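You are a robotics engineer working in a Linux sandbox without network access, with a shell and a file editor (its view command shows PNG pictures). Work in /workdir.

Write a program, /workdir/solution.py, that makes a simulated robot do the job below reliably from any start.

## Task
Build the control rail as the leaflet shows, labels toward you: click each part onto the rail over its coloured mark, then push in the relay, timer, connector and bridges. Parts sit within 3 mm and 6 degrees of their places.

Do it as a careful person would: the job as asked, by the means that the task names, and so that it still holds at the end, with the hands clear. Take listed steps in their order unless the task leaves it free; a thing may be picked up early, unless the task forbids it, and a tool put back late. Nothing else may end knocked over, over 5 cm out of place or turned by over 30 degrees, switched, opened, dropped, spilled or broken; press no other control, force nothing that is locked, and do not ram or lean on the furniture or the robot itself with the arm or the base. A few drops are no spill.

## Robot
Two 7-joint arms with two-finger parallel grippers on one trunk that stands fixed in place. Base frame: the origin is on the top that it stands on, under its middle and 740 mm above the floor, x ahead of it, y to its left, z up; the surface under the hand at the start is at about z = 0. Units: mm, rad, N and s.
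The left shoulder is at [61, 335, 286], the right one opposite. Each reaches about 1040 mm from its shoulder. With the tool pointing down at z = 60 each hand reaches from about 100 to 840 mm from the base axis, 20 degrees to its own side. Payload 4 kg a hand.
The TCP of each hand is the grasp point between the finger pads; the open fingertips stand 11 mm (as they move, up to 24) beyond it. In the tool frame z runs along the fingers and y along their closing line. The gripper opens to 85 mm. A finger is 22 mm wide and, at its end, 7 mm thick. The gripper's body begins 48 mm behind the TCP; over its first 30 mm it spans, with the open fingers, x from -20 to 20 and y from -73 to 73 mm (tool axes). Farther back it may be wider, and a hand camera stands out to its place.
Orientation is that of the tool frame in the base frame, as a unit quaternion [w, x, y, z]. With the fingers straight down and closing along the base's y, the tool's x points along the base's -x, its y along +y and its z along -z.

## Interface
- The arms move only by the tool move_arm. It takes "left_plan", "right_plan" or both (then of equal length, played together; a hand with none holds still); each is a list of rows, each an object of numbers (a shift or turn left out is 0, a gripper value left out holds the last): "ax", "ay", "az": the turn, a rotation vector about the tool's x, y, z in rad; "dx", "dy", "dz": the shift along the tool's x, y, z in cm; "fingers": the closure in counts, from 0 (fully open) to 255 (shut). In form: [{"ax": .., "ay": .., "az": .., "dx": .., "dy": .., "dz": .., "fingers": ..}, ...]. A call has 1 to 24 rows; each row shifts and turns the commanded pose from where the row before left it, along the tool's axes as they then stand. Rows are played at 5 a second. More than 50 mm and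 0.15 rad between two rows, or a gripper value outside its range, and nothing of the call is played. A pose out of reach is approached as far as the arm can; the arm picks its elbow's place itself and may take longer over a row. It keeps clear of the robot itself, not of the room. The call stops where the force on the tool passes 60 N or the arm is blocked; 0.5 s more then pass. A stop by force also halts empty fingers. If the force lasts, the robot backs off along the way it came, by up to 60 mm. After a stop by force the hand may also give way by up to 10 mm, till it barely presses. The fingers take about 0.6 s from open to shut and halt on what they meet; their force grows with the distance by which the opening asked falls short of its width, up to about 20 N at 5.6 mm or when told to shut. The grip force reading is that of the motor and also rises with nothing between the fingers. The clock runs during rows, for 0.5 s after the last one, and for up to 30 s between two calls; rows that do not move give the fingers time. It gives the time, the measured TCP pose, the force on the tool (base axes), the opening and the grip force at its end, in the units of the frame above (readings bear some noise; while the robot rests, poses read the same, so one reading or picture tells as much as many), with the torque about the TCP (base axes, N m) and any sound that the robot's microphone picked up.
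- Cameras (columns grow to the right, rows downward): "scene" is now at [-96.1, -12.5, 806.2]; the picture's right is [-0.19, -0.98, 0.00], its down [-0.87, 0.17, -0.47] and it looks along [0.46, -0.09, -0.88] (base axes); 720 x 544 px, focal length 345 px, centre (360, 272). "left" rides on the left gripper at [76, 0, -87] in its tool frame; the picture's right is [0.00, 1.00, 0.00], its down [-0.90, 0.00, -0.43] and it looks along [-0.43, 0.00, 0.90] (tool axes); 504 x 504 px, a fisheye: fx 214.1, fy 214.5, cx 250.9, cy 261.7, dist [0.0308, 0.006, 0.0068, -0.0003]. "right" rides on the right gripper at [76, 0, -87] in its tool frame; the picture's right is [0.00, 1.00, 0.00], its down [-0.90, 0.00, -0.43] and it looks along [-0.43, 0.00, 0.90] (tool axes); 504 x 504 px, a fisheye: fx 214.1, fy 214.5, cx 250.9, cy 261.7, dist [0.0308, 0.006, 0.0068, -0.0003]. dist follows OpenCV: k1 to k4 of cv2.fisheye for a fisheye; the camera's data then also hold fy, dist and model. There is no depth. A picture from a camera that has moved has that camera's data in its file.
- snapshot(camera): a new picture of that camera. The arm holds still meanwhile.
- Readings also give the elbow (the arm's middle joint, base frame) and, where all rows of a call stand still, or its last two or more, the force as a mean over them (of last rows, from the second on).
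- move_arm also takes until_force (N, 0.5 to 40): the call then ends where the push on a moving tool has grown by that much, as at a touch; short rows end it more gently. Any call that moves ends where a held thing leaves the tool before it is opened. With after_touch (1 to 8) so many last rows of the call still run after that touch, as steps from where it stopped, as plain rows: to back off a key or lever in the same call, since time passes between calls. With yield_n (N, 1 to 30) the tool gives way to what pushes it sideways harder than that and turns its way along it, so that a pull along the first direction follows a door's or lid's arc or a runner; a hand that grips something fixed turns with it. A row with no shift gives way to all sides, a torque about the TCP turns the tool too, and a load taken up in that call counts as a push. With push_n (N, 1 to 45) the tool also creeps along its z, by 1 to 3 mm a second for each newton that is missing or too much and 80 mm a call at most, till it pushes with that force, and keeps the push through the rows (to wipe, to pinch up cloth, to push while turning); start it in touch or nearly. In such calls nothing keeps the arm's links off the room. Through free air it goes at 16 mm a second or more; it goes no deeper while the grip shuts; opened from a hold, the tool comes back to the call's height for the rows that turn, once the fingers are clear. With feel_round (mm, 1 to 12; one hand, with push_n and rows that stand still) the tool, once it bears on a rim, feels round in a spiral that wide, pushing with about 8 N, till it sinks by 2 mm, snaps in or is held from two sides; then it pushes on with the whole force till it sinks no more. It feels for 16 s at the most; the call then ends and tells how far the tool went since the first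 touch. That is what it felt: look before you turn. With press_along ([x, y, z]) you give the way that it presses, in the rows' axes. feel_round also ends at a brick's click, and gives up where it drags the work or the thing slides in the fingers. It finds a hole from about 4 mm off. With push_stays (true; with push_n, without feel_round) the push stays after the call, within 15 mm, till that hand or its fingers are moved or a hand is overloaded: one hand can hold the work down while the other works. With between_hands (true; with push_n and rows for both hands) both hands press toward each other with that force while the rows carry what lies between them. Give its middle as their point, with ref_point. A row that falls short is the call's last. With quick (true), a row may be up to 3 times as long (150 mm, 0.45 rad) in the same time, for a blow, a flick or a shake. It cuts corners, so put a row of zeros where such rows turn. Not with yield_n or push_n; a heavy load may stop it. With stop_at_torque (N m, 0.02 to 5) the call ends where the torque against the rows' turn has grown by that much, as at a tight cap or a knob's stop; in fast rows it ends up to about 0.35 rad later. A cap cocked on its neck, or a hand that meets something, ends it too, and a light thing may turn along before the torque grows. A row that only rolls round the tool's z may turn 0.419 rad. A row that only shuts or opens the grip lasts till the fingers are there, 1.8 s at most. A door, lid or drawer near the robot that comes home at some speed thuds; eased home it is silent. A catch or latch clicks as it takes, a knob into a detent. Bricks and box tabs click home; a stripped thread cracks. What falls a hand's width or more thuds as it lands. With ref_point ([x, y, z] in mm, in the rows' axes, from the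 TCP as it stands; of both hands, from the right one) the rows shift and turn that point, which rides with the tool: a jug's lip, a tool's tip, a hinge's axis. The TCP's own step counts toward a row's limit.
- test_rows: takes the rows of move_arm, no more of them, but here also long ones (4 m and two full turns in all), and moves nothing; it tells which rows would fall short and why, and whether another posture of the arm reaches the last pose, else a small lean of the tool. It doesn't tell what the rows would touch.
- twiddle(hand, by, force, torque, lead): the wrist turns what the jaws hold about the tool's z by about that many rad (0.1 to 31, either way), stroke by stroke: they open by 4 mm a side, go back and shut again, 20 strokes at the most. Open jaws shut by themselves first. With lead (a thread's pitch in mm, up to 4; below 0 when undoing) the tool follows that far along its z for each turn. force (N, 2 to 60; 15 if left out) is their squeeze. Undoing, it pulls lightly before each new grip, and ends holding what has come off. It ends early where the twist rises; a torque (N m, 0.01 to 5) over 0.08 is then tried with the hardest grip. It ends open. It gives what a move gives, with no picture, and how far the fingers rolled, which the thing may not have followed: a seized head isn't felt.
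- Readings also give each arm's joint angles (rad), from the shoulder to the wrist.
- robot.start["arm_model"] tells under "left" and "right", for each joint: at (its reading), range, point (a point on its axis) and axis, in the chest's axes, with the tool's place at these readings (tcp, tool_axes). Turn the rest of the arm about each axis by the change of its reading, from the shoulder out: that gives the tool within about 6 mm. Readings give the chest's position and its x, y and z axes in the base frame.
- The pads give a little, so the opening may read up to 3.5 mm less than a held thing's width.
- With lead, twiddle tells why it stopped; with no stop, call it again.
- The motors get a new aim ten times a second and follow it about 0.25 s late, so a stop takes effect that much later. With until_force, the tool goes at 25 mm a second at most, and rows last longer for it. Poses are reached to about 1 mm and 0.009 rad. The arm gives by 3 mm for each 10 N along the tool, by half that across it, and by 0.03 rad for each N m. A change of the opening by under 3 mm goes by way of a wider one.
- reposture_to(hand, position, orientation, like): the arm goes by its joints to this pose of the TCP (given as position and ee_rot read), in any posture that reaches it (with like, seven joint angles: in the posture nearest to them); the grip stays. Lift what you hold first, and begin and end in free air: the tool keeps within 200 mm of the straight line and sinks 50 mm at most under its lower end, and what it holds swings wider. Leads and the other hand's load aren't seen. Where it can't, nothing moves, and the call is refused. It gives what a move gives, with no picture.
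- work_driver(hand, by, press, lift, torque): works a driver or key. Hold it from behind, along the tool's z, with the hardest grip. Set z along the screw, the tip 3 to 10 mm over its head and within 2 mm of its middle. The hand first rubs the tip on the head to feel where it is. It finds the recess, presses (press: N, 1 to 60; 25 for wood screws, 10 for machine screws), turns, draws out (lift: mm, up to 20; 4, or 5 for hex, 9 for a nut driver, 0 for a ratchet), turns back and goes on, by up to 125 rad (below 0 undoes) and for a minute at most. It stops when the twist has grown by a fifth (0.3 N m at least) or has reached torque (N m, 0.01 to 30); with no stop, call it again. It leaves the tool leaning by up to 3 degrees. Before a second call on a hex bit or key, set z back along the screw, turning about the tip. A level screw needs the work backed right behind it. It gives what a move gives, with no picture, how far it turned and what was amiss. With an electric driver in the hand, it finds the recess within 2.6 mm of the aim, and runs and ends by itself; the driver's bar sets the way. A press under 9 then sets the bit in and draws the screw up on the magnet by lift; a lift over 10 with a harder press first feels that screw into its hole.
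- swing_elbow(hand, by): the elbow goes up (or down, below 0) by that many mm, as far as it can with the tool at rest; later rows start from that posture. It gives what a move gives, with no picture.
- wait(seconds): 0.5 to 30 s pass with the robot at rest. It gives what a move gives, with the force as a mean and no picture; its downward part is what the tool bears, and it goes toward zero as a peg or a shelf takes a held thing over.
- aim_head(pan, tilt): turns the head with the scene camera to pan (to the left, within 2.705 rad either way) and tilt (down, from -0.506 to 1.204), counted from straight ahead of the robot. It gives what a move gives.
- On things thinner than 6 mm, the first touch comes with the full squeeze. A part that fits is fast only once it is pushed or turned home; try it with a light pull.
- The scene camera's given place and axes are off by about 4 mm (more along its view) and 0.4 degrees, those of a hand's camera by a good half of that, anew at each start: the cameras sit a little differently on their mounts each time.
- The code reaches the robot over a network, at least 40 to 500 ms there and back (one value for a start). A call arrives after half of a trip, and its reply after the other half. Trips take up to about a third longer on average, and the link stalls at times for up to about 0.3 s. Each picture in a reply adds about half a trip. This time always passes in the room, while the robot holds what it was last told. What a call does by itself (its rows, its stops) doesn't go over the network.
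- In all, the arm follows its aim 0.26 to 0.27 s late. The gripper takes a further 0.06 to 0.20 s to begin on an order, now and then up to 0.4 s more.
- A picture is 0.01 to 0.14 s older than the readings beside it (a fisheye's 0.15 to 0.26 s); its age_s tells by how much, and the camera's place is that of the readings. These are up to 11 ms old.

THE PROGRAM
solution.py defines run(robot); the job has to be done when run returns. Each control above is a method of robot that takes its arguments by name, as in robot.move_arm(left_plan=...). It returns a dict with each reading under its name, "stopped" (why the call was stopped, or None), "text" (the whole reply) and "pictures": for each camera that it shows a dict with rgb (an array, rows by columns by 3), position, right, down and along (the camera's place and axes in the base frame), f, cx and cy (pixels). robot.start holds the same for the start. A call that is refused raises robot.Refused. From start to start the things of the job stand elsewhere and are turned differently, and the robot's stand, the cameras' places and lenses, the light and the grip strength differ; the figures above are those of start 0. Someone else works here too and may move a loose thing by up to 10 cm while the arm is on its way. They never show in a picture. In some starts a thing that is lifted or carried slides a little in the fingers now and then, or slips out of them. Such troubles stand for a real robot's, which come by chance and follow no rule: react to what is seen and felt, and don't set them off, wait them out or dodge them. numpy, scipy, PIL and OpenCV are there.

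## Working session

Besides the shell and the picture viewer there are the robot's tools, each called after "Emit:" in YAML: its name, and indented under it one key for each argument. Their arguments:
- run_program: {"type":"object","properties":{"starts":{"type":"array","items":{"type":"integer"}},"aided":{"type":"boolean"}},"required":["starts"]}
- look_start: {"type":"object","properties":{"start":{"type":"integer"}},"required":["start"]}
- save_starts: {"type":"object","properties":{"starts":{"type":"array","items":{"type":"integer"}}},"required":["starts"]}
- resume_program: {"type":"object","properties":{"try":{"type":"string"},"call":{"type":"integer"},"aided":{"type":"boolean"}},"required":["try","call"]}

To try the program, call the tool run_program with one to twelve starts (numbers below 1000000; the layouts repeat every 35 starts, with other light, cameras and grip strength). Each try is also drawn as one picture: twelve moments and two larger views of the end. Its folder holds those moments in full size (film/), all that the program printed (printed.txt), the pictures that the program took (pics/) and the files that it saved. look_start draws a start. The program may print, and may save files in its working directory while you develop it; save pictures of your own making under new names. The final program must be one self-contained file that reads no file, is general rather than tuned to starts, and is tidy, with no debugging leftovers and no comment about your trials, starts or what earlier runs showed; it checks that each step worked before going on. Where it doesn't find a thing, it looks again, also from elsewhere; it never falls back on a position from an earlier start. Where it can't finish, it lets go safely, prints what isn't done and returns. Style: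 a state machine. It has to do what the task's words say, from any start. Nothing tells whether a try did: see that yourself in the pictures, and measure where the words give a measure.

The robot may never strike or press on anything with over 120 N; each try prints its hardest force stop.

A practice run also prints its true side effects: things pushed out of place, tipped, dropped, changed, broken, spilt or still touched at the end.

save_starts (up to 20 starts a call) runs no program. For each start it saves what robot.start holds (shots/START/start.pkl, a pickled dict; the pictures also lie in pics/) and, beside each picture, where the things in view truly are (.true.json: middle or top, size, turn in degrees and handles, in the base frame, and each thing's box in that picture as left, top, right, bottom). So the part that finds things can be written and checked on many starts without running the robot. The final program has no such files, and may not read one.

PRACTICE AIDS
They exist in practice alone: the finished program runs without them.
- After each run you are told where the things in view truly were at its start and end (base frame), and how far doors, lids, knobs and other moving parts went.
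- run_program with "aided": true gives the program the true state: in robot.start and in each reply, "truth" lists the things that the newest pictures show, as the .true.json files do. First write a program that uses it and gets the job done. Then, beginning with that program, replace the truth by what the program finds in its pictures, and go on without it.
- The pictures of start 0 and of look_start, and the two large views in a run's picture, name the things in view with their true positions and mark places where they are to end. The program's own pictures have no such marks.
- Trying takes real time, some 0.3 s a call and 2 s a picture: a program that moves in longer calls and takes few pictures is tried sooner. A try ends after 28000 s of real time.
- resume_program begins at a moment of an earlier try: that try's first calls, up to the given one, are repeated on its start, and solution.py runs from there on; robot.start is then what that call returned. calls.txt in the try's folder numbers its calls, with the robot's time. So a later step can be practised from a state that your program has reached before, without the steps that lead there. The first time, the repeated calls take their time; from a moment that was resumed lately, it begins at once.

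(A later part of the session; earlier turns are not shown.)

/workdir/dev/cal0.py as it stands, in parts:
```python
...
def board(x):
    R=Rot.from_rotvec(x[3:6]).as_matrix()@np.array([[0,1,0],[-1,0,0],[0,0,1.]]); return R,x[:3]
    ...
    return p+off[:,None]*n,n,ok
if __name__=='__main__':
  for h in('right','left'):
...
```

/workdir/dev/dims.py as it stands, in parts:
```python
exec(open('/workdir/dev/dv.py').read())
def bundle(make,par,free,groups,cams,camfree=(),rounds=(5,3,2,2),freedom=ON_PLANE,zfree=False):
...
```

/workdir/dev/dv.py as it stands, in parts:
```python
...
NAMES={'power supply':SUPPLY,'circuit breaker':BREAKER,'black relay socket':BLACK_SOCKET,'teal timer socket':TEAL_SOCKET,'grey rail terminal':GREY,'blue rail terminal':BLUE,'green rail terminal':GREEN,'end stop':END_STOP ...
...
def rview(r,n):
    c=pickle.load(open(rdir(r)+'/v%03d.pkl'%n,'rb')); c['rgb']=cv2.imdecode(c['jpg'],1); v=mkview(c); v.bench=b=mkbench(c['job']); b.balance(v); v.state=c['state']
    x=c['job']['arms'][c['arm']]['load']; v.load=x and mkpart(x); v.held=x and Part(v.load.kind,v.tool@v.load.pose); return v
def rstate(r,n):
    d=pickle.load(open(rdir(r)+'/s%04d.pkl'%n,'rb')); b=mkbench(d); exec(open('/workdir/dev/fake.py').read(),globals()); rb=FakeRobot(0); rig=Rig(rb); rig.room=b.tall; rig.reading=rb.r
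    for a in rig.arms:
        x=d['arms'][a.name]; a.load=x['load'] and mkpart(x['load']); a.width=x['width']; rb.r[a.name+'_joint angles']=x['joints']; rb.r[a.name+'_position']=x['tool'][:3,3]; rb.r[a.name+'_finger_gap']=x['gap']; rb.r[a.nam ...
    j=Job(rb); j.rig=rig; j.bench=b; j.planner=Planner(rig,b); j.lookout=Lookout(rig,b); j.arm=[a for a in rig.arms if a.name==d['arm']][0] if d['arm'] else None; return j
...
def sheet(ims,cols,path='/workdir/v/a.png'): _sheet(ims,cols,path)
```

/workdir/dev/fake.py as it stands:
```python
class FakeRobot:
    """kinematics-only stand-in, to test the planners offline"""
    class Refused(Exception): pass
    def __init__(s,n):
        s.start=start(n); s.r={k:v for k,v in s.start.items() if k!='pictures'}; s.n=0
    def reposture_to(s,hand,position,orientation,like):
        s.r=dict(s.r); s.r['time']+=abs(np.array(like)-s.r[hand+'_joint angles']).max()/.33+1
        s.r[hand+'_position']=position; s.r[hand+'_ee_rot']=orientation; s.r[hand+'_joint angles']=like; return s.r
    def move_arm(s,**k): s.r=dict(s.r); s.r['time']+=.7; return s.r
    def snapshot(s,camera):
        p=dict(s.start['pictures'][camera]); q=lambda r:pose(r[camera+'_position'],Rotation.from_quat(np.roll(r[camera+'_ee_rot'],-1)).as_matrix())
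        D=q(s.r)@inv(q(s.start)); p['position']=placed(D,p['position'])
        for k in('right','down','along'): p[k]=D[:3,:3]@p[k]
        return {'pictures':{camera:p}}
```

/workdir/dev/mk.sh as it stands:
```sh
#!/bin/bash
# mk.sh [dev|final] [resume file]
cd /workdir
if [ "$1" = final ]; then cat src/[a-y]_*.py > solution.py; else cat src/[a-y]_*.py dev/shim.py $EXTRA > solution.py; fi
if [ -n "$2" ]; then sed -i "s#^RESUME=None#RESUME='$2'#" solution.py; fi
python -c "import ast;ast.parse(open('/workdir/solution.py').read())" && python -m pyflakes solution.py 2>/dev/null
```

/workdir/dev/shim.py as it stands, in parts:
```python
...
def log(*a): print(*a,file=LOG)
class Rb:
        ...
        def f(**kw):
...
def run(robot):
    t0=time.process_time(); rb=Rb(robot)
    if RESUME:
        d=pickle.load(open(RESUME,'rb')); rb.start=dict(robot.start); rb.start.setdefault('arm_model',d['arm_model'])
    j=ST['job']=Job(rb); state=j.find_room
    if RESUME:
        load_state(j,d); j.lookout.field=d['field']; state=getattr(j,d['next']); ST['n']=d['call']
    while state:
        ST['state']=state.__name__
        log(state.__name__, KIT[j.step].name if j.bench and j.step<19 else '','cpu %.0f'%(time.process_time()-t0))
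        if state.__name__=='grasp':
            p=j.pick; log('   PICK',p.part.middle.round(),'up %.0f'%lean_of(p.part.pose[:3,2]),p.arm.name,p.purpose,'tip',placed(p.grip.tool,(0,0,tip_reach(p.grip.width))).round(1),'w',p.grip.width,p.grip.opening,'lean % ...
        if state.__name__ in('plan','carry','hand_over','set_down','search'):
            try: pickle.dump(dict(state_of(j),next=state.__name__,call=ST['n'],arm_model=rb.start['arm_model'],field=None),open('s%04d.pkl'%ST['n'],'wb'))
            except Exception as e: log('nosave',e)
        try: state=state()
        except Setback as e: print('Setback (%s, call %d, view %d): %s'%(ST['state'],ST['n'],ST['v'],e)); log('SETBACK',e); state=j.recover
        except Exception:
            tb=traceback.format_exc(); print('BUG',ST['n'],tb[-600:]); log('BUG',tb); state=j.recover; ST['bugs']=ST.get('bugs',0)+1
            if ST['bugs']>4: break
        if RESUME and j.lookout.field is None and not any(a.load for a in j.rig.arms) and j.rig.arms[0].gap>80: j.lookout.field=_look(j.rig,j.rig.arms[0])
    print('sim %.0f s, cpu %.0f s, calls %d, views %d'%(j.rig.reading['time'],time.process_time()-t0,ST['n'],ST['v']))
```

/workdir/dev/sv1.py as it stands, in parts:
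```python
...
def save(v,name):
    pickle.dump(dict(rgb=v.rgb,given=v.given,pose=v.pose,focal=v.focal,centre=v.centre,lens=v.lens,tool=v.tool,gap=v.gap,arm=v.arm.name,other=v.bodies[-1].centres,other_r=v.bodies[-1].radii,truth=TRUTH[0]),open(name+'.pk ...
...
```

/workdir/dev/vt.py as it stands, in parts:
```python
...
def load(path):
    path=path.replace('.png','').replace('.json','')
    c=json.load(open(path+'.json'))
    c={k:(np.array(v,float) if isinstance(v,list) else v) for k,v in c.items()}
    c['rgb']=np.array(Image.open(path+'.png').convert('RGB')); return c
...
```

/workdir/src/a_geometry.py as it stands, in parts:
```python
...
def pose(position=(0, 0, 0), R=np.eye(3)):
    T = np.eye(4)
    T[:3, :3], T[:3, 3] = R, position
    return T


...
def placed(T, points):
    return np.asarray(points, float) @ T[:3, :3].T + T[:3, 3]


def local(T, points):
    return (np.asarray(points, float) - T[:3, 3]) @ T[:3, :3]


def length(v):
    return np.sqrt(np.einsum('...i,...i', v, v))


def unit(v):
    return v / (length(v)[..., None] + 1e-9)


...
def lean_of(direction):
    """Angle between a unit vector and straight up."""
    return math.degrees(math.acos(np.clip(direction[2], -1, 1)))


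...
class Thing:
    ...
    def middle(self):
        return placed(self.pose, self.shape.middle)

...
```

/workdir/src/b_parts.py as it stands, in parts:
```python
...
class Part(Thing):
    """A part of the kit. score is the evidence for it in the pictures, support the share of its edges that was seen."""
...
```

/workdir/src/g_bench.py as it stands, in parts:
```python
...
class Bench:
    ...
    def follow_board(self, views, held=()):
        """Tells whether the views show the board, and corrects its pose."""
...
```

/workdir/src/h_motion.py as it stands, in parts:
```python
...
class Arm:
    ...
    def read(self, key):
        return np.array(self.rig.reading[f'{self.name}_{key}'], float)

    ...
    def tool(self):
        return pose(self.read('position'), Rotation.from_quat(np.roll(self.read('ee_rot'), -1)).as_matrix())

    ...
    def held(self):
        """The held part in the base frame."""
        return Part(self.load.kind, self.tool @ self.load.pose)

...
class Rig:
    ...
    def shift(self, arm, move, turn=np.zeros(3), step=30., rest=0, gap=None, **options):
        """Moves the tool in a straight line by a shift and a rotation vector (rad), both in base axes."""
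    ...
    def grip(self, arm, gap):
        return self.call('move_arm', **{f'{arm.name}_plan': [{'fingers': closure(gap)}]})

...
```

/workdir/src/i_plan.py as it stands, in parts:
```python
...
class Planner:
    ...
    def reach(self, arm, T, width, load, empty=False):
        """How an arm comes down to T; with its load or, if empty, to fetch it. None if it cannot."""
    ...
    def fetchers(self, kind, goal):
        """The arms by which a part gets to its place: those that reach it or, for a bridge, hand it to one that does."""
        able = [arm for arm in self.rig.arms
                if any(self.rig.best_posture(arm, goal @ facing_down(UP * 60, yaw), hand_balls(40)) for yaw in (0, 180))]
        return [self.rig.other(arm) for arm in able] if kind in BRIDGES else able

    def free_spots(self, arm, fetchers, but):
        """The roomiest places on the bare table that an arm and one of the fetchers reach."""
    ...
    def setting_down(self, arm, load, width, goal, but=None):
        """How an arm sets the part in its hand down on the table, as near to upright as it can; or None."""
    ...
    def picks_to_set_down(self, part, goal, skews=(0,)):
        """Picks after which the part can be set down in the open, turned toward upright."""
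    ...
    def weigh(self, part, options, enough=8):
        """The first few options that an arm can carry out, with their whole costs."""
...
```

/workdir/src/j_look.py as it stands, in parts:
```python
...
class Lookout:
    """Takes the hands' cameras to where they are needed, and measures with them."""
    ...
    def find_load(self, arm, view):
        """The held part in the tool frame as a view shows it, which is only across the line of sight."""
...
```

```bash
cd /workdir; python - <<'E'
import re
for s in (1,4,6,7,9,11,15,17,18):
    L=open(f'/workdir/runs/012_start{s}/log.txt').read().split('\n')
    for i,l in enumerate(L):
        if 'PRESS' in l and 'socket' in l:
            def zf(x):
                m=re.findall(r'\[([^\]]*)\]',x); p=m[-2].split(); f=m[-1].split(); return '%s/%s%s'%(p[2],f[2],'*' if 'snap' in x else '')
            fit=[x for x in L[i:i+12] if 'FIT' in x]
            print(s,re.sub(' +',' ',l[9:]).replace(' socket','').replace('True snap 1',''),'|',' '.join(zf(x) for x in L[i-8:i-1] if ' move ' in x),re.sub(' +',' ',fit[0].split('seen')[-1][:5]) if fit else '')
E
cat > dev/exp_zone.py <<'E'

Job.step=property(lambda s:3)
Job.goal=property(lambda s:s.bench.board.pose@pose((MARKS[3],0,SEAT)))
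def release(s):
    rig,arm=s.rig,s.arm; B=s.bench.board.pose; ax=B[:3,0]; ay=B[:3,1]
    OUT=open('zone.txt','w',buffering=1)
    P=lambda:(local(B,arm.held.pose[:3,3])-(MARKS[3],0,SEAT)).round(1)
    F=lambda:(B[:3,:3].T@arm.read('force')).round(1)
    def mv(d,tag,show=False):
        a=P(); f=F(); r=rig.shift(arm,d,rest=2); h=' '.join(l[7:] for l in r['text'].split('\n') if l.startswith('heard'))
        if h or show: print(tag,h.upper(),a,f,'->',P(),F(),file=OUT)
        return h
    def slide(to):
        sg=np.sign(to-P()[0])
        for i in range(60):
            mv(ax*sg*.4-ay*P()[1]*.15+UP*np.clip(F()[2]-2,-2,2)*.15,'+' if sg>0 else '-')
            if (to-P()[0])*sg<0 or F()[0]*sg<-7: break
        print('slid',to,P(),F(),file=OUT)
    def pull():
        for i in range(25):
            if mv(UP*.8,'pull') or P()[2]>7: break
        print('pulled',P(),F(),file=OUT)
    print('start',P(),F(),file=OUT)
    for k in range(2): slide(5); slide(-5)
    slide(0); pull()
    for x in (0,1,-1,2,-2,3,-3):
        for g in (1,.7,.5): mv(g*(B[:3,:3]@((x,0,9)-P())),'goto')
        tr=[]
        for i in range(22):
            h=mv(-UP*1.2,'down'); tr.append('%.1f/%.0f'%(P()[2],F()[2]))
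            if h or F()[2]>17: break
        print(x,P(),' '.join(tr),file=OUT); mv(UP*F()[2]/2.3,'relax',True); pull()
    return None
release.__name__='release'; Job.release=release
E
EXTRA=dev/exp_zone.py dev/mk.sh dev /workdir/runs/012_start1/s0071.pkl
```

```text
1 black left  [ 1.2 -1.4 0.6] | 48.1/-0.5 45.7/-0.9 44.3/0.7 43.8/2.5 43.3/6.1 41.7/7.6 38.4/4.8*  1.1 
1 teal right  [ 0.1 -0.4 -0.3] | 44.7/0.2 42.6/-0.1 40.4/-0.2 38.4/0.3 38.3/2.4 38.2/9.3 38.1/12.1*  1.9 
4 black left  [0.6 1.2 0.1] | 46./1.5 44.3/1.3 43.4/3. 42.6/7. 41.3/10.1 40.6/11.4 37.6/10.7*  -0.4
4 teal right  [-1. -0.4 -0.3] | 44.5/2.2 43.8/3.9 43.4/8.2 42.2/9.7 41.9/10.7 41.3/13.9 38.1/11.8*  -0.4
6 black right  [ 0.2 0.2 -0. ] | 47./0.1 44.6/1.9 43.2/-0.8 41.8/2.8 41.7/8. 40.9/11.6 38.2/10.1*  0.8 
6 teal left False snap 1 [ 0. -0.7 -0.3] | 37.8/2.7 37.8/8.2 37.7/11.4 37.9/13.7 37.9/17.4 37.9/21. 38./7.3 
6 teal left False snap 1 [-1.1 -0.3 -0.4] | 37.7/6.4 37.6/10. 37.6/12.8 37.6/16.5 37.6/18.9 37.4/22.4 37.5/7.9 
6 teal left False snap 0 [ 0.8 -1.2 -0.5] | 41.2/12.8 41./12.1 37.5/12.8 37.5/15.1 37.5/18.8 37.4/20.8 37.6/7.6 
6 teal left False snap 0 [ 0.7 0.8 -0.5] | 37.6/5.9 37.6/9.9 37.5/12.5 37.5/15.5 37.5/16.8 37.6/19.9 37.7/5.4 
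7 black left  [ 1.7 -0.3 -0.1] | 44.7/1.7 43.6/2.1 42.7/3.4 42.7/6.9 41.5/9.4 41.1/11.2 37.5/7.8*  1.4 
7 teal left  [ 0.6 -0.1 0.7] | 49.3/-0.4 48.1/0. 45.8/-0.3 43.7/-0.1 41.6/-0.5 41.6/3.8 38.5/-0.1*  1.6 
9 black right  [ 1.2 0.4 -0.5] | 44.1/3.7 43.3/6.3 42.4/9.1 41.9/11.9 41.2/14.2 39.2/12.1 37.6/14.1*  -0.7
9 teal right  [-0.4 0.5 -0.2] | 45.6/-0.5 43.8/3. 43.5/5.3 42.7/8.7 41.6/10.9 40.8/12.8 37.7/12.1*  -0.6
11 black right  [ 0.4 -0.3 0.4] | 46.4/-0.2 44.5/2. 42.9/2.8 42.5/8.4 41.3/11.7 40.8/13.5 38.2/9.8*  -0.8
11 teal right  [ 0.2 -0.3 0.5] | 46.6/-0.7 44.8/1.2 43.9/2.6 43./6.1 42.1/7.7 41.6/10.9 38.6/10.2*  0.7 
15 black right  [-0.4 0.4 0.3] | 45.8/-0.1 44.7/1. 43.7/3. 43.1/6.6 41.6/10.1 41.2/11.6 38.4/9.8*  -0.8
15 teal left  [ 0.9 0.3 -0.7] | 44.6/0.6 43.2/2.1 42.8/5.2 42.4/7.4 41./10. 38.6/9.8 37.2/11.1*  0.8 
17 black left  [ 0.3 -0.1 0.5] | 45.4/-0.4 44.2/2.7 43.2/3.9 42.7/7.1 42.1/7.7 41.4/10.8 38.5/9.4*  0.7 
17 teal right  [-0.4 0.5 -0.1] | 45.5/0.3 43.9/1.6 43.2/2.7 42.1/5.3 41.5/6.9 40.5/11.2 37.6/9.6*  0.5 
18 black right False snap 0 [ 0.8 -0.3 4.3] | 47.3/2.1 46./5.7 45.7/7.1 44.7/8.8 44.2/10.6 43.4/12.9 42.2/1. 
18 black right  [-0.4 -0.3 2.9] | 47./2. 46.7/2.3 45.5/7.2 44.8/7.7 44.1/10.5 43.3/12. 40.9/10.7*  0.0 
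18 teal left  [0.4 0.7 0.2] | 45.8/0.4 44.5/3.1 43.4/3.6 42.7/7.4 41.7/9. 40.5/12.1 37.6/11.2*  -0.1
```

Emit:
resume_program:
  try: "012_start1"
  call: 71

```text
start 1: the program ran to its end; ended at 630 s after 311 calls; force stops 0; side effects: rail socket teal is still touched; picture: runs/019_start1/film.png
truly, at the start (base frame, mm): red bridge middle [528.0, 210.0, 5.0], turned 169.0 degrees; red bridge middle [166.0, -113.0, 5.0], turned 56.0 degrees; blue bridge middle [641.0, 181.0, 5.0], turned 85.0 degrees; power supply middle [423.0, -115.0, 28.0], turned 157.0 degrees; circuit breaker middle [161.0, -243.0, 32.0], turned 4.0 degrees; black relay socket middle [205.0, -380.0, 14.0], turned -20.0 degrees; teal timer socket middle [362.0, -545.0, 14.0], turned 14.0 degrees; grey rail terminal middle [111.0, 77.0, 23.0], turned 45.0 degrees; grey rail terminal middle [199.0, 65.0, 23.0], turned 103.0 degrees; grey rail terminal middle [475.0, 189.0, 23.0], turned -139.0 degrees; grey rail terminal middle [404.0, 17.0, 23.0], turned 160.0 degrees; blue rail terminal middle [471.0, 366.0, 23.0], turned 147.0 degrees; blue rail terminal middle [409.0, 353.0, 23.0], turned 58.0 degrees; green rail terminal middle [180.0, 140.0, 23.0], turned 12.0 degrees; green rail terminal middle [89.0, 142.0, 23.0], turned 170.0 degrees; end stop middle [152.0, 280.0, 19.0], turned 31.0 degrees
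truly, at the end (base frame, mm): red bridge middle [528.0, 210.0, 5.0], turned 169.0 degrees; red bridge middle [166.0, -113.0, 5.0], turned 56.0 degrees; blue bridge middle [641.0, 181.0, 5.0], turned 85.0 degrees; power supply middle [423.0, -115.0, 28.0], turned 157.0 degrees; circuit breaker middle [161.0, -243.0, 32.0], turned 4.0 degrees; black relay socket middle [205.0, -380.0, 14.0], turned -20.0 degrees; teal timer socket middle [310.0, -58.0, 36.0], turned 90.0 degrees; grey rail terminal middle [111.0, 77.0, 23.0], turned 45.0 degrees; grey rail terminal middle [199.0, 65.0, 23.0], turned 103.0 degrees; grey rail terminal middle [475.0, 189.0, 23.0], turned -139.0 degrees; grey rail terminal middle [404.0, 17.0, 23.0], turned 160.0 degrees; blue rail terminal middle [471.0, 366.0, 23.0], turned 147.0 degrees; blue rail terminal middle [409.0, 353.0, 23.0], turned 58.0 degrees; green rail terminal middle [180.0, 140.0, 23.0], turned 12.0 degrees; green rail terminal middle [89.0, 142.0, 23.0], turned 170.0 degrees; end stop middle [152.0, 280.0, 19.0], turned 31.0 degrees
sim 630 s, cpu 2 s, calls 382, views 4
```

```bash
cd /workdir; cat runs/019_start1/zone.txt | sed 's/  */ /g'; grep -B8 PRESS runs/019_start1/log.txt | sed 's/  */ /g' | cut -c1-110
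```

```text
start [-0.8 -0.3 1. ] [-0. 1.2 0.5]
slid 5 [ 0.4 -0.3 0.6] [-7.2 -1.8 1.6]
- POP [ 0.4 -0.3 0.6] [-7.2 -1.8 1.6] -> [ 4.7 0.3 -0.2] [1.3 0.1 2. ]
- SNAP [0.6 0.1 0. ] [-0.1 -0.8 2.3] -> [ 0.5 -0.1 0. ] [ 2.1 -2.2 1.9]
slid -5 [-0.7 -0.3 -0.1] [7.1 0. 3.3]
slid 5 [-0.3 0. -0.4] [-7.8 -1. 4.2]
slid -5 [-0.6 -0.3 -0.4] [ 7.2 -1. 3.3]
slid 0 [-0.3 -0.1 -0.2] [-8.2 -0.7 1.1]
pull POP [ 0.6 -0.2 -0.2] [-7.9 0.4 -4.1] -> [ 4.7 -0.6 1.7] [-0.7 -0.7 0.1]
pulled [ 4.7 -0.6 1.7] [-0.7 -0.7 0.1]
down SNAP [-0.2 -0.1 1. ] [ 0.2 -1.2 10.4] -> [-0.2 -0.2 -0.3] [ 1.7 -1.6 9.8]
0 [-0.2 -0.2 -0.3] 8.4/-1 7.4/-0 6.6/1 6.2/2 5.3/3 4.9/5 4.6/8 3.7/8 3.3/11 1.0/10 -0.3/10
relax [-0.2 -0.2 -0.3] [ 1.7 -1.6 9.8] -> [-0.1 -0.1 -0.3] [ 0.4 -2.9 2.5]
pull POP [ 0.5 -0. 2.1] [ -0. 0.9 -10.8] -> [-1.2 0.3 7.5] [-0.8 -3.6 0.6]
pulled [-1.2 0.3 7.5] [-0.8 -3.6 0.6]
down SNAP [ 0.8 -0.2 -0.5] [ 3. -0.5 17. ] -> [ 0.7 -0.1 -0.5] [ 1.3 -1. 16.3]
1 [ 0.7 -0.1 -0.5] 8.1/-1 6.6/-1 5.2/-1 4.9/2 2.7/-1 1.8/-0 0.6/0 -0.2/1 -0.3/3 -0.3/7 -0.4/10 -0.4/12 -0.5/17 -0.5/16
relax POP [ 0.7 -0.1 -0.5] [ 1.3 -1. 16.3] -> [ 1.8 -0.3 -0.4] [-0.2 -0.7 0.7]
pulled [ 0.5 -0.3 8. ] [ 0.7 -1. 0.4]
down SNAP [-1.7 -0.2 2.8] [ 0.7 -3.7 12.4] -> [-1.8 -0.2 0.5] [ 0. -3. 8.6]
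-1 [-1.8 -0.2 0.5] 7.2/0 6.7/0 6.1/2 5.9/3 5.2/4 4.7/7 4.6/7 3.3/11 2.8/12 0.5/9
relax [-1.8 -0.2 0.5] [ 0. -3. 8.6] -> [-1.8 -0.2 0.5] [-1.7 -1.6 -0.2]
pull POP [-1.6 -0.3 0.8] [-4. -0.4 -9.4] -> [-1.3 -0.3 6.4] [ 0.7 -0.3 0. ]
pulled [-1.3 -0.3 6.4] [ 0.7 -0.3 0. ]
2 [ 1.5 0.3 -0.6] 7.6/0 6.1/-1 5.3/-1 4.2/-1 3.2/-1 1.6/0 0.3/0 -0.4/0 -0.4/2 -0.5/4 -0.5/8 -0.5/13 -0.6/14 -0.6/17
relax [ 1.5 0.3 -0.6] [ 2.2 -1.3 17.1] -> [ 1.5 0. -0.4] [-1.1 0.5 0.1]
pulled [0.6 0.6 7.7] [-0.7 0.4 0.4]
down SNAP [-1.4 -0.2 2.7] [ 1.3 -3.7 12.8] -> [-1.9 0.1 0.6] [ 1.3 -1.2 9.5]
-2 [-1.9 0.1 0.6] 7.3/0 6.7/1 5.9/2 5.7/3 5.2/4 4.7/7 4.5/7 3.4/10 2.9/12 2.7/13 0.6/10
relax [-1.9 0.1 0.6] [ 1.3 -1.2 9.5] -> [-1.8 0. 0.5] [-2.2 -1.5 0. ]
pull POP [-1.3 -0.2 2.6] [ -2. 3.2 -10.1] -> [-1.5 -0.3 7.5] [-0.4 1.5 -0.6]
pulled [-1.5 -0.3 7.5] [-0.4 1.5 -0.6]
3 [ 2.8 0.4 -0.5] 9.0/0 7.6/-1 6.1/0 4.7/-0 3.5/-0 2.3/0 1.3/-0 0.0/1 -0.4/3 -0.4/6 -0.4/9 -0.5/13 -0.5/16 -0.5/17
relax [ 2.8 0.4 -0.5] [ 1.7 -2.5 17.3] -> [2.9 0.3 0.3] [ 0. -0.2 0.3]
pulled [3.4 0.6 7.1] [0.2 0.2 0.1]
-3 [-4.2 0.1 -0.6] 8.1/0 7.2/-0 5.5/-0 3.9/-0 2.8/-0 1.6/-0 0.3/-1 -0.2/1 -0.2/2 -0.3/9 -0.3/10 -0.3/12 -0.3/17 -0.6/19
relax [-4.2 0.1 -0.6] [ 1.1 -2.7 19. ] -> [-3.7 -0.7 -0.2] [-0.5 0.7 -0.5]
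pulled [-3.6 -0.1 7.7] [-0.3 0.4 -1.2]
 99 197s move r 3x[-0.3 -0.5 2.0] [311. -60.7 45.5] F [-0.3 0.8 -0.4] g 55.9 23.7 
 100 199s move r 3x[0.4 0.5 2.0] [310.2 -60.6 43.8] F [-1.9 -0.1 1.7] g 55.9 23.8 
 101 200s move r 3x[0.0 -0.0 2.0] [310.2 -61.1 42.6] F [-1.9 1.4 2.5] g 55.9 23.6 
 102 202s move r 3x[0.0 -0.0 2.0] [310.2 -61.1 42.1] F [-1.2 0.6 6.5] g 55.9 24.0 
 103 204s move r 3x[0.0 -0.0 2.0] [310.2 -61. 40.6] F [-1.7 0.2 9.5] g 55.9 23.5 
 104 205s move r 3x[0.0 -0.0 2.0] [310.1 -60.9 40.2] F [-2.7 -1.7 11.6] g 55.9 24.3 
 105 207s move r 3x[0.0 -0.0 2.0] [310.2 -60.6 38.1] F [-2.5 0.1 9.9] g 55.9 23.9 heard: snap
 106 208s move r 1x[-0.1 0.2 -4.1] [310.1 -60.5 38.1] F [1.2 0. 0.5] g 55.9 23.6 
 PRESS teal socket right True snap 1 [-0.8 -0.2 1. ]
```

```bash
cd /workdir; cat > /tmp/t4.py <<'E'
exec(open('/workdir/dev/dv.py').read())
C={1:-75,4:125,7:-175,9:-75,11:-175,15:-75,17:-75,6:-175,18:None}
rows=[]
for s in (1,4,6,7,9,11,15,17):
    r=f'/workdir/runs/012_start{s}'; L=open(r+'/log.txt').read().split('\n')
    for l in L:
        if 'HELD' in l and ' insert ' in l:
            n=int(l.split(' v ')[1].split()[0]); v=rview(r,n); k=v.held.kind
            if k in BLOCKS+BRIDGES: continue
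            b=v.bench; lk=Lookout(None,b)
            class A: held=v.held; tool=v.tool; load=v.load
            seen=lk.find_load(A,v); b.follow_board([v],[v.held])
            t=min([t for t in v.truth if NAMES.get(t['name']) is k],key=lambda t:length(np.array(t['centre'])-v.held.middle))
            ac=unit(np.cross((0,1,0),v.load.middle-CAMERA)); a=(seen.middle-v.load.middle)@ac
            fix=v.tool[1,0]*a/ac[0]
            rows.append((s,v.name=='left',v.tool[1,0]>0,KINDS.index(k),b.board.pose[1,3]-C[s]-.2,v.held.middle[1]-t['centre'][1],fix,b.board.pose[0,3]-310,v.held.middle[0]-t['centre'][0],v.held.middle[2]-t['centre'][2],seen.support))
R=np.array(rows,float); np.save('/tmp/t4.npy',R)
for s in np.unique(R[:,0]):
    for a in (0,1):
        for d in (0,1):
            m=R[(R[:,0]==s)&(R[:,1]==a)&(R[:,2]==d)]
            if len(m): print(int(s),'RL'[a],'-+'[d],len(m),'board',m[:,4].mean().round(1),m[:,4].std().round(1),'held',m[:,5].round(1),'fix',m[:,6].round(1),'z',m[:,9].mean().round(1))
for w in (0,.3,.5,.7,1): e=R[:,5]+w*R[:,6]-R[:,4]; print(w,e.std().round(2),abs(e).max().round(1),e[(R[:,3]==2)|(R[:,3]==3)].round(1))
E
python /tmp/t4.py
```

```text
1 R - 7 board -0.4 0.2 held [ 0.3 -0.8 -0.   0.4  0.5 -0.   1.1] fix [ 0.2  0.1 -0.2 -0.2 -0.1  0.1 -0.9] z -0.2
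1 L - 6 board 0.3 0.1 held [-0.2 -0.7  0.8  0.7 -0.5 -0.9] fix [-0.   1.2  0.3 -0.2  1.1  1.3] z -0.0
4 R - 1 board 0.6 0.0 held [0.6] fix [1.2] z -0.5
4 R + 5 board 0.3 0.2 held [-0.1  0.5 -0.1 -0.7 -0.6] fix [ 0.6 -0.3 -0.5  0.5  0.1] z -0.1
4 L - 7 board 0.6 0.3 held [ 1.  -0.2  1.6 -0.1  0.7  0.7  0.7] fix [ 0.2  1.3  0.2  0.9 -0.1  0.7 -0.4] z -0.2
6 R + 4 board -0.9 0.1 held [ 0.1  0.6 -1.2 -1. ] fix [-1.2  2.7  0.1 -0.6] z 1.3
6 L - 5 board 0.2 0.2 held [0.7 0.5 1.3 0.5 0.6] fix [-0.2  0.   0.1 -0.  -0.1] z -0.3
7 R + 6 board -0.6 0.1 held [-0.1 -0.8  0.1  0.9  0.1 -1.2] fix [-0.8  0.1 -2.  -2.2 -1.2 -0.7] z -0.3
7 L - 9 board 0.1 0.2 held [ 0.2 -0.2 -0.3  0.3  0.8  0.2  0.7 -0.1  0.1] fix [0.5 0.3 0.8 0.1 0.1 0.6 0.6 0.5 0.6] z -0.1
9 R + 8 board 0.4 0.2 held [-0.8 -1.   0.4  0.7  0.2  0.5 -0.5 -0. ] fix [ 0.9  1.3  0.1  0.  -0.6 -0.6  0.1 -0.1] z -0.0
9 L + 5 board -0.5 0.2 held [-0.3  0.7 -0.6 -0.7 -0.5] fix [ 0.1 -1.7 -0.6  0.  -0.1] z 0.1
11 R - 2 board 0.7 0.1 held [ 0.5 -0.2] fix [0.2 1.3] z -0.1
11 R + 5 board 0.5 0.1 held [-0.3  0.9 -0.1 -0.1  0.6] fix [ 0.2 -0.7 -0.7 -0.3 -0.8] z -0.1
11 L - 6 board 0.1 0.1 held [-0.1  0.5 -0.1  0.3  0.1 -0. ] fix [ 1.  -0.1  0.3 -0.3  0.4  1.1] z -0.1
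15 R - 5 board 0.1 0.1 held [-0.1  0.1  0.7  0.1  0.2] fix [ 0.   0.4  0.5 -0.   0.3] z -0.2
15 R + 3 board -0.2 0.2 held [-0.6  0.6  0.1] fix [-0.1 -1.1 -0.8] z -0.0
15 L - 5 board -1.1 0.2 held [-1.6 -1.6 -1.1 -1.6 -0.5] fix [1.1 0.4 0.1 1.  0. ] z -0.2
17 R - 5 board 0.5 0.1 held [1.3 0.9 1.5 1.4 0.9] fix [ 0.5  0.2  0.1 -0.  -1.6] z 0.4
17 R + 2 board 0.3 0.1 held [0.6 0.2] fix [ 0.2 -0.6] z -0.4
17 L - 1 board -0.6 0.0 held [-0.6] fix [0.9] z -0.4
17 L + 5 board -0.8 0.2 held [-0.5 -0.8  0.2 -1.3 -0.9] fix [ 0.1 -0.2 -1.1 -0.4 -0.4] z 0.1
0 0.66 1.8 [ 0.5  0.8 -1.   0.5 -0.1  0.8  0.4  1.2  0.   0.2  0.2 -0.2 -1.4 -0.1 -1.   0.4  0.6 -0.3 -0.   0.9]
0.3 0.6 2.2 [ 0.6  0.9 -0.6  0.4 -0.3  0.8  0.4  1.2  0.   0.2  0.3 -0.1 -1.  -0.1 -0.6  0.2  0.8  0.  -0.1  1.1]
0.5 0.61 2.7 [ 0.7  0.9 -0.3  0.3 -0.4  0.7  0.4  1.2  0.   0.2  0.4 -0.1 -0.7 -0.  -0.4  0.   0.9  0.3 -0.1  1.2]
0.7 0.65 3.3 [ 0.7  0.9 -0.1  0.3 -0.5  0.7  0.4  1.3  0.   0.2  0.5 -0.  -0.5 -0.  -0.1 -0.1  1.   0.5 -0.2  1.3]
1 0.76 4.1 [ 0.8  1.   0.3  0.2 -0.7  0.6  0.4  1.3 -0.   0.1  0.7  0.1 -0.1  0.   0.3 -0.3  1.1  0.8 -0.2  1.4]
```

```bash
cd /workdir; for s in 12 16; do grep -n -E "PICK|HELD|SETBACK|left the tool" runs/012_start$s/log.txt | sed 's/  */ /g' | cut -c1-170 | head -14; done; echo; for s in 1 4 6 7 9 11 14 15 17 18; do grep -m1 -A12 PICK runs/012_start$s/log.txt | grep -E "PICK|HELD" | sed 's/  */ /g'| cut -c1-120; done
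```

```text
76: PICK [ 421. -102. 28.] up 0 left carry tip [ 0. -0. 32.] w 56 71 lean 0 cost 1.9 seen 0.70 406
84: HELD power supply grasp v 23 across -0.1 rot 0.4 slip 0.2/-1.0 sup 0.62 true [-0.1 -0.4 -0. ] tilt 0
91: HELD power supply carry v 24 across 1.9 rot 2.2 slip 2.8/2.7 sup 0.42 true [-0.2 -0.2 5. ] tilt 0
92:SETBACK the power supply has slid in the hand
111: PICK [ 176. -231. 28.] up 0 left carry tip [ 0. -0. 32.] w 56 71 lean 0 cost 1.7 seen 0.66 366
121: HELD power supply grasp v 26 across -0.3 rot 0.1 slip 0.3/-1.0 sup 0.57 true [-0.2 -0.4 -0.1] tilt 0
123: 105 208s move l 5x[-0.0 0.0 -76.7] [ 174.8 -230.5 151. ] F [-0.2 -0.4 -0.2] g 0.0 31.9 stopped in row 5 (left hand): the held thing left the tool; the commanded pose
124:SETBACK the left hand was stopped on its way up: stopped in row 5 (left hand): the held thing left the tool; the commanded pose is now the measured one
152: PICK [ 87. -195. 20.] up 90 left set_down tip [ 5.4 -0. 32.1] w 56 71 lean 45 cost 6.0 seen 0.66 152
178: PICK [ 117. -232. 28.] up 0 left set_down tip [ 0.6 -0. 33.1] w 56 71 lean 15 cost 4.1 seen 0.71 381
202: PICK [ 115. -232. 28.] up 0 left set_down tip [ 0.6 -0. 33.1] w 56 71 lean 15 cost 4.0 seen 0.72 363
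224: PICK [ 117. -232. 28.] up 0 left set_down tip [ 0.6 -0. 33.1] w 56 71 lean 15 cost 4.0 seen 0.71 371
247: PICK [ 116. -231. 28.] up 0 left set_down tip [ 0.6 -0. 33.1] w 56 71 lean 15 cost 4.0 seen 0.72 366
269: PICK [ 116. -232. 28.] up 0 left set_down tip [ 0.6 -0. 33.1] w 56 71 lean 15 cost 4.0 seen 0.71 326
81: PICK [ 423. -100. 28.] up 0 right carry tip [-0. 0. 32.] w 56 71 lean 0 cost 1.9 seen 0.67 394
88: HELD power supply grasp v 24 across 0.1 rot 0.4 slip 0.2/-1.0 sup 0.61 true [ 1.2 -0.6 -0. ] tilt 0
90: 82 185s move r 5x[0.2 0.0 -77.4] [ 422.5 -100.1 150.8] F [-0.7 -0.6 0.8] g 0.0 31.8 stopped in row 5 (right hand): the held thing left the tool; the commanded pose is
91:SETBACK the right hand was stopped on its way up: stopped in row 5 (right hand): the held thing left the tool; the commanded pose is now the measured one
121: PICK [367. -30. 40.] up 180 right set_down tip [ 1.1 0. 25.6] w 56 71 lean 45 cost 13.7 seen 0.48 123
155: PICK [154. 252. 20.] up 90 right set_down tip [ 2.1 -0. 28.4] w 56 71 lean 15 cost 12.0 seen 0.66 187
179: PICK [155. 252. 20.] up 90 right set_down tip [ 2.1 -0. 28.4] w 56 71 lean 15 cost 12.0 seen 0.64 188
203: PICK [155. 252. 20.] up 90 right set_down tip [ 2.1 -0. 28.4] w 56 71 lean 15 cost 12.0 seen 0.65 193
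227: PICK [154. 251. 20.] up 90 right set_down tip [ 2.1 -0. 28.4] w 56 71 lean 15 cost 12.0 seen 0.66 196
250: PICK [153. 250. 20.] up 90 right set_down tip [ 2.1 -0. 28.4] w 56 71 lean 15 cost 12.0 seen 0.67 186
274: PICK [155. 250. 20.] up 90 right set_down tip [ 2.1 -0. 28.4] w 56 71 lean 15 cost 12.0 seen 0.68 195
298: PICK [154. 252. 20.] up 90 right set_down tip [ 2.1 -0. 28.4] w 56 71 lean 15 cost 12.0 seen 0.65 172
322: PICK [155. 251. 20.] up 90 right set_down tip [ 2.1 -0. 28.4] w 56 71 lean 15 cost 12.0 seen 0.66 185
347: PICK [155. 251. 20.] up 90 right set_down tip [ 2.1 -0. 28.4] w 56 71 lean 15 cost 12.0 seen 0.66 198

 PICK [ 424. -115. 28.] up 0 left carry tip [ 0. -0. 32.] w 56 71 lean 0 cost 1.8 seen 0.66 353
 HELD power supply grasp v 24 across -0.2 rot 0.3 slip 0.4/-1.0 sup 0.63 true [-0.1 -0. -0. ] tilt 0
 PICK [ 234. -317. 28.] up 0 left carry tip [ 0. -0. 32.] w 56 71 lean 0 cost 2.3 seen 0.59 295
 HELD power supply grasp v 25 across 0.1 rot 0.9 slip 0.5/-1.0 sup 0.54 true [ 0.8 -0.2 -0.1] tilt 0
 PICK [ 539. -523. 28.] up 0 right carry tip [-0. 0. 32.] w 56 71 lean 0 cost 1.8 seen 0.60 324
 HELD power supply grasp v 25 across -0.1 rot 0.3 slip 0.3/-1.0 sup 0.58 true [ 0.3 0.5 -0.1] tilt 0
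 PICK [ 153. -394. 28.] up 0 right set_down tip [ 0. 4.2 38.3] w 40 55 lean 30 cost 5.2 seen 0.65 275
 PICK [ 532. -382. 28.] up 0 right carry tip [-0. 0. 32.] w 56 71 lean 0 cost 1.9 seen 0.63 322
 HELD power supply grasp v 24 across 0.3 rot 0.4 slip 0.5/-1.0 sup 0.56 true [ 0.9 0.5 -0.1] tilt 0
 PICK [ 571. -446. 28.] up 0 right set_down tip [-0. -1.1 35.1] w 40 55 lean 15 cost 4.2 seen 0.67 342
 PICK [ 98. -86. 28.] up 0 left set_down tip [ 0. 0. 29.] w 40 55 lean 0 cost 4.1 seen 0.68 360
 PICK [ 412. -119. 28.] up 0 right carry tip [ 0. -0. 32.] w 56 71 lean 0 cost 1.9 seen 0.68 374
 HELD power supply grasp v 26 across -0.2 rot 0.4 slip 0.4/-1.0 sup 0.59 true [ 0.6 -0.5 -0.1] tilt 0
 PICK [ 452. -165. 28.] up 0 left carry tip [-0. 0. 32.] w 56 71 lean 0 cost 1.8 seen 0.67 333
 HELD power supply grasp v 26 across 0.2 rot 0.5 slip 0.4/-1.0 sup 0.58 true [ 0.6 0.7 -0. ] tilt 0
 PICK [436. 20. 28.] up 0 right carry tip [ 0. -0. 32.] w 56 71 lean 0 cost 2.0 seen 0.68 404
 HELD power supply grasp v 25 across -0.4 rot 0.7 slip 0.7/-1.0 sup 0.66 true [-0.6 -0.1 -0.1] tilt 0
```

```bash
cd /workdir; dev/L 012_start12 76 110 140; dev/L 012_start12 148 172 200 | head -40;  grep -E "SETBACK" runs/012_start12/log.txt | cut -c1-110 | sort | uniq -c; grep -E "SETBACK" runs/012_start16/log.txt | cut -c1-110 | sort | uniq -c
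```

```text
 77 163s l 4x[-0.0 -0.0 -22.0] [ 420.6 -102.2 74.6] F [ 0.1 -0.8 -0.5] g 56.0 42.2 
 78 165s l 5x[-0.0 -0.0 -76.7] [ 420.8 -101.8 151.7] F [ 0. 0. -0.8] g 56.0 42.9 
carry power supply cpu 23
 79 169s repo l [308.8 11.7 151.4] F [-0.1 -0.2 -0.9] g 56.0 42.9 
 80 170s l 1x[0.0 0.0 0.0] [308.8 11.6 151.3] F [ 0.3 -0.4 -0.8] g 56.0 43.3 
 view 24 left
 HELD power supply carry v 24 across 1.9 rot 2.2 slip 2.8/2.7 sup 0.42 true [-0.2 -0.2 5. ] tilt 0
SETBACK the power supply has slid in the hand
recover power supply cpu 23
 82 172s l 1x[0.0 0.0 0.0] f255 [308.8 11.6 151.3] F [-0.2 0.1 -0.3] g 56.0 43.4 
set_down power supply cpu 23
 83 175s repo r [ 139.6 -533.9 301.8] F [-0.6 -0.4 -0.8] g 85.2 0.0 
 84 178s repo l [ 175.7 -231.5 150.6] F [ 0.7 -0.3 -0.5] g 56.0 43.0 
 85 182s l 3x[-0.2 -0.3 85.4] {'uf': 5} [ 175.2 -229.5 63. ] F [ 0.1 -0.2 -1.2] g 56.0 42.4 
 86 185s l 20x[0.0 0.0 24.0] {'uf': 2.5} [ 176.3 -230.9 57.8] F [ 1.1 -0.2 0.2] g 56.0 42.5 stopped in row 10 (left hand): the force on the 
 87 186s l 1x[0.0 0.0 0.0] f51 [ 175.3 -230.8 57.6] F [-0.3 0.2 -0.2] g 68.2 0.0 
 88 187s l 4x[0.0 0.0 -22.0] [ 176.5 -231.6 80. ] F [-1.1 -0.2 0.5] g 68.2 0.0 
 89 189s l 3x[0.1 0.0 -35.9] [ 177.5 -230.5 115.3] F [ 0.1 -0.4 0. ] g 68.2 0.0 
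plan power supply cpu 23
approach power supply cpu 24
 90 190s l 1x[0.0 0.0 0.0] f0 [ 177.4 -230.5 115.1] F [-0.9 -0.1 -1. ] g 85.2 0.0 
 91 191s repo r [ 139.2 -533.9 301.6] F [-0.2 -0.6 -0.3] g 85.2 0.0 
 92 192s repo l [ 176.3 -230.5 110.5] F [-0.1 0.7 0.1] g 85.2 0.0 
 93 193s l 1x[0.0 0.0 0.0] [ 176.1 -230.6 109.3] F [-0.2 0.4 0.4] g 85.2 0.1 
 view 25 left
grasp power supply cpu 24
 PICK [ 176. -231. 28.] up 0 left carry tip [ 0. -0. 32.] w 56 71 lean 0 cost 1.7 seen 0.66 366
 95 195s l 2x[0.6 -0.1 30.4] f42 {'uf': 8} [ 175.4 -231.9 78.2] F [-0.5 0.7 -0.3] g 71.4 0.1 
 96 197s l 4x[-0.4 -0.4 11.6] {'uf': 6} [ 176.5 -230.6 67.6] F [ 0. 1.1 -0.9] g 71.4 0.1 
 97 199s l 5x[0.6 0.3 12.7] {'uf': 6} [ 175.5 -231.8 55.1] F [ 0.3 -0.6 -0.1] g 71.4 0.1 
 98 200s l 1x[-0.6 -0.6 3.2] [ 176.9 -231.1 51.3] F [ 0.1 -0.8 -0.1] g 71.4 0.1 
 99 200s l 1x[0.1 0.6 -0.5] [ 176.8 -231.1 52.6] F [-0.1 0.1 -0.5] g 71.4 0.1 
 100 201s l 1x[0.0 0.4 0.4] [ 175.6 -230.8 52.6] F [-0.4 -0.9 -0.4] g 71.4 0.0 
 101 202s l 1x[0.2 -0.2 0.3] [ 175.4 -231.8 51.5] F [-0.1 0.4 0.3] g 71.4 0.0 
 102 204s l 1x[0.0 0.0 0.0] f255 [ 175.5 -231.9 51.7] F [ 0.2 0.5 -1.6] g 56.1 42.2 
 view 26 left
 HELD power supply grasp v 26 across -0.3 rot 0.1 slip 0.3/-1.0 sup 0.57 true [-0.2 -0.4 -0.1] tilt 0
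 104 206s l 4x[-0.0 0.0 -22.0] [ 175.8 -230.9 74.1] F [ 0. -0.5 -0.8] g 56.1 42.7 
 105 208s l 5x[-0.0 0.0 -76.7] [ 174.8 -230.5 151. ] F [-0.2 -0.4 -0.2] g 0.0 31.9 stopped in row 5 (left hand): the held thing left the too
SETBACK the left hand was stopped on its way up: stopped in row 5 (left hand): the held thing left the tool; the commanded pose is now the m
recover power supply cpu 24
 106 209s l 1x[0.0 0.0 0.0] f255 [ 174.8 -230.5 150.8] F [ 0.5 -0.6 -0.4] g 0.0 31.1 
 107 211s l 1x[0.0 0.0 0.0] f219 [ 174.8 -230.5 150.8] F [-0.7 -0.2 0.1] g 11.9 0.0 
search power supply cpu 24
 108 214s repo l [139.3 126.6 301.6] F [ 0. -0.6 0. ] g 11.9 0.0 
 109 221s repo r [ 313. -196.1 169.7] F [0.7 0.4 0.3] g 85.2 0.1 
 110 222s r 1x[0.0 0.0 0.0] [ 313. -196.3 169.9] F [ 0.5 -0.3 0.2] g 85.2 0.0 
 view 27 right
 149 311s l 2x[9.1 0.8 29.7] f42 {'uf': 8} [ 122.7 -230.3 81. ] F [ 0.3 0. -0.2] g 71.2 0.1 
 150 312s l 1x[-0.2 1.1 -0.1] [ 122.4 -232. 81.7] F [ 0.2 -0.7 -0.6] g 71.2 0.0 
 151 313s l 5x[3.5 -0.0 12.7] {'uf': 6} [ 122.7 -232.3 68.8] F [-0.6 0.3 0.1] g 71.2 0.1 
 152 315s l 5x[3.3 -0.5 13.0] {'uf': 6} [ 122.5 -232.5 54.2] F [ 0.7 0.1 -0.4] g 71.2 0.1 
 153 316s l 1x[0.5 -0.7 1.8] [ 123. -232. 53.8] F [-0.3 -0.5 -0.2] g 71.2 0.0 
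 154 317s l 1x[-0.1 -0.1 1.1] [ 123. -231.8 52. ] F [ 0.2 0.5 -0.4] g 71.2 0.1 
 155 319s l 1x[0.0 0.0 0.0] f255 [ 123.1 -232. 52.5] F [0.1 0.1 0.4] g 55.8 42.5 
 156 320s l 4x[-5.7 -0.0 -21.2] [ 122. -231.3 73.8] F [ 0.2 0. -1.7] g 55.8 42.9 
 157 322s l 5x[-20.0 0.0 -75.1] [ 123.8 -231.2 150.9] F [ 0.1 -0.2 -0.8] g 55.8 41.8 
set_down power supply cpu 33
 158 323s repo l [ 122.5 -231. 151.5] F [ 0.1 -1.4 -0.7] g 55.8 42.3 
 159 328s l 3x[22.2 0.0 83.1] {'uf': 5} [ 122.2 -230.9 64.9] F [-0.6 -0.6 -0.4] g 55.8 42.8 
 160 331s l 20x[6.2 -0.0 23.2] {'uf': 2.5} [ 122. -231.1 52.7] F [0. 0.4 0.1] g 55.8 42.4 stopped in row 14 (left hand): the force on the tool changed by as much as was asked; the commanded pose now l
 161 332s l 1x[0.0 0.0 0.0] f52 [ 122. -231.1 52.6] F [ 0.1 0.4 -0.2] g 68.0 0.0 
 162 334s l 4x[-5.7 0.0 -21.2] [ 121.7 -231. 74.1] F [ 0.9 0.7 -0.5] g 68.0 0.1 
 163 336s l 4x[-11.5 -0.0 -42.6] [ 121.7 -230.9 118.2] F [-0.2 1. -0.3] g 68.0 0.0 
plan power supply cpu 33
approach power supply cpu 35
 164 339s l 1x[0.0 0.0 0.0] f0 [ 121.8 -230.8 117.9] F [0.9 1. 0. ] g 85.3 0.1 
 165 340s repo l [ 121.8 -231.3 112.3] F [ 0.1 -0.1 0.3] g 85.3 0.0 
 166 341s l 1x[0.0 0.0 0.0] [ 121.3 -231.1 112.3] F [0. 0.4 0.5] g 85.3 0.2 
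 view 33 left
grasp power supply cpu 36
 PICK [ 115. -232. 28.] up 0 left set_down tip [ 0.6 -0. 33.1] w 56 71 lean 15 cost 4.0 seen 0.72 363
 168 344s l 2x[7.9 0.7 30.1] f42 {'uf': 8} [ 120.8 -232.4 82.3] F [0.7 0.6 0. ] g 71.2 0.0 
 169 345s l 5x[3.6 -0.3 13.0] {'uf': 6} [ 120.4 -231.1 67.8] F [0.5 0. 0.4] g 71.2 0.1 
 170 347s l 5x[3.9 0.7 11.8] {'uf': 6} [ 121.7 -231.4 54.7] F [-0.7 0.3 -0.3] g 71.2 0.0 
 171 348s l 1x[0.0 0.4 2.4] [ 120.8 -231.5 52.9] F [ 0.9 -0.7 -0.1] g 71.2 0.1 
 172 350s l 1x[0.0 0.0 0.0] f255 [ 121. -231.5 53. ] F [-0.3 0.2 0.4] g 56.1 43.3 
      1 SETBACK the left hand was stopped on its way up: stopped in row 5 (left hand): the held thing left the tool; t
      1 SETBACK the power supply has slid in the hand
      2 SETBACK the right hand was stopped on its way up: stopped in row 5 (right hand): the held thing left the tool;
```

```bash
cd /workdir; cat > /tmp/t5.py <<'E'
exec(open('/workdir/dev/dv.py').read())
def topview(j,extra=(),n=560):
    b=j.bench; im=np.full((n*3//5+40,n,3),255,np.uint8); k=n/1500
    f=lambda p:(int((750-p[1])*k),int((760-p[0])*k))
    (x0,x1),(y0,y1)=b.table; cv2.rectangle(im,f((x0,y0)),f((x1,y1)),(0,0,0),1)
    for t in b.fixed+b.loose+b.leads+[b.tall[1]]:
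        h=cv2.convexHull(np.array([f(p) for p in placed(t.pose,t.shape.corners)])); cv2.polylines(im,[h],True,(0,0,255) if t in b.loose else (255,0,255) if t in b.leads else (0,120,0),1)
    for y in (330,-330,0): cv2.circle(im,f((60 if y else 0,y)),int(51*k),(0,0,0),1)
    for i,p in enumerate(extra): cv2.putText(im,str(i),(f(p)[0]-3,f(p)[1]+3),0,.35,(255,0,0),1)
    return im
if __name__=='__main__':
  ims=[]
  for r,n in (('012_start12',163),('012_start16',None)):
    fs=sorted(glob.glob(f'/workdir/runs/{r}/s0*.pkl')); 
    n=n or [int(f[-8:-4]) for f in fs if pickle.load(open(f,'rb'))['next']=='plan'][5]
    j=rstate('/workdir/runs/'+r,n); p=[q for q in j.bench.loose if q.kind is SUPPLY][0]; fe=j.planner.fetchers(SUPPLY,j.goal); print(r,n,p.middle,lean_of(p.pose[:3,2]),[a.name for a in fe],len(j.bench.loose))
    for a in j.rig.arms: sp=j.planner.free_spots(a,fe,p); print(a.name,np.array(sp)[:,:2].astype(int).tolist()); ims.append(topview(j,sp))
    for k in j.planner.weigh(p,j.planner.picks_to_set_down(p,j.goal),12): 
        th=j.planner.setting_down(k.arm,Part(p.kind,inv(k.grip.tool)),k.grip.width,j.goal,p); print('  ',k.arm.name,'%.1f %.1f %.1f'%(k.grip.cost,k.reach.cost,th.cost),k.grip.width,'lean %.0f'%lean_of(-k.reach.tool[:3,2]),'->',th.tool[:3,3].round(),'%.0f'%lean_of(-th.tool[:3,2]),'up %.0f'%lean_of((th.tool@inv(k.grip.tool))[:3,2]))
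  sheet(ims,2)
E
python /tmp/t5.py
```

```text
012_start12 163 [ 115.65 -231.08   27.95] 8.537736462515939e-07 ['left', 'right'] 19
left [[176, -216], [101, -216], [596, 188], [581, 263], [386, 383], [461, 383], [431, -111], [641, 308]]
right [[521, -456], [326, -531], [596, -456], [476, -531], [431, -111], [266, -576], [386, -576], [551, -531]]
   left 3.8 0.4 0.0 40 lean 0 -> [ 176. -216.   52.] 0 up 0
   left 4.0 0.2 0.0 56 lean 15 -> [ 170. -216.   52.] 15 up 0
   left 4.0 0.0 0.0 56 lean 15 -> [ 182. -216.   52.] 15 up 0
   left 4.0 0.1 0.0 40 lean 15 -> [ 167. -216.   64.] 15 up 0
   left 4.0 0.2 0.0 40 lean 15 -> [ 183. -216.   57.] 15 up 0
   left 4.4 0.8 0.1 40 lean 30 -> [ 192. -216.   58.] 30 up 0
   right 4.4 0.7 0.1 40 lean 30 -> [ 532. -467.   58.] 30 up 0
   left 4.4 0.9 0.1 40 lean 30 -> [ 160. -216.   58.] 30 up 0
   right 4.4 0.8 0.1 40 lean 30 -> [ 532. -445.   58.] 30 up 0
   left 4.5 0.1 0.1 56 lean 30 -> [ 191. -216.   51.] 30 up 0
   left 4.5 0.2 0.1 56 lean 30 -> [ 161. -216.   51.] 30 up 0
   left 5.2 0.8 0.3 40 lean 45 -> [ 201. -216.   52.] 45 up 0
012_start16 145 [154.67 251.37  19.8 ] 90.00000000000001 ['left', 'right'] 19
left [[125, -154], [185, 40], [620, 310], [515, 340], [470, 460], [320, 505], [410, 505], [620, 445]]
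right [[155, 250], [185, 40], [110, 310], [530, -364], [605, -364], [515, -439], [440, -484], [590, -439]]
   right 3.8 0.6 8.2 50 lean 0 -> [155. 248.  34.] 0 up 90
   right 3.8 0.2 8.2 56 lean 0 -> [155. 251.  33.] 0 up 90
   right 4.0 0.2 8.1 56 lean 15 -> [158. 254.  37.] 15 up 90
   right 4.0 0.0 8.0 56 lean 15 -> [160. 251.  37.] 15 up 90
   right 4.1 0.4 8.1 50 lean 15 -> [159. 250.  40.] 15 up 90
   right 4.1 0.1 8.0 50 lean 15 -> [157. 248.  40.] 15 up 90
   left 4.5 0.8 8.1 56 lean 30 -> [ 133. -162.   38.] 30 up 90
   right 4.5 0.2 8.2 56 lean 30 -> [166. 251.  38.] 30 up 90
   left 4.5 0.9 8.1 56 lean 30 -> [ 136. -154.   38.] 30 up 90
   right 4.5 0.1 8.1 56 lean 30 -> [166. 251.  38.] 30 up 90
   right 5.0 0.8 8.2 50 lean 30 -> [161. 248.  47.] 30 up 90
   right 5.0 0.7 8.1 50 lean 30 -> [161. 248.  47.] 30 up 90
```

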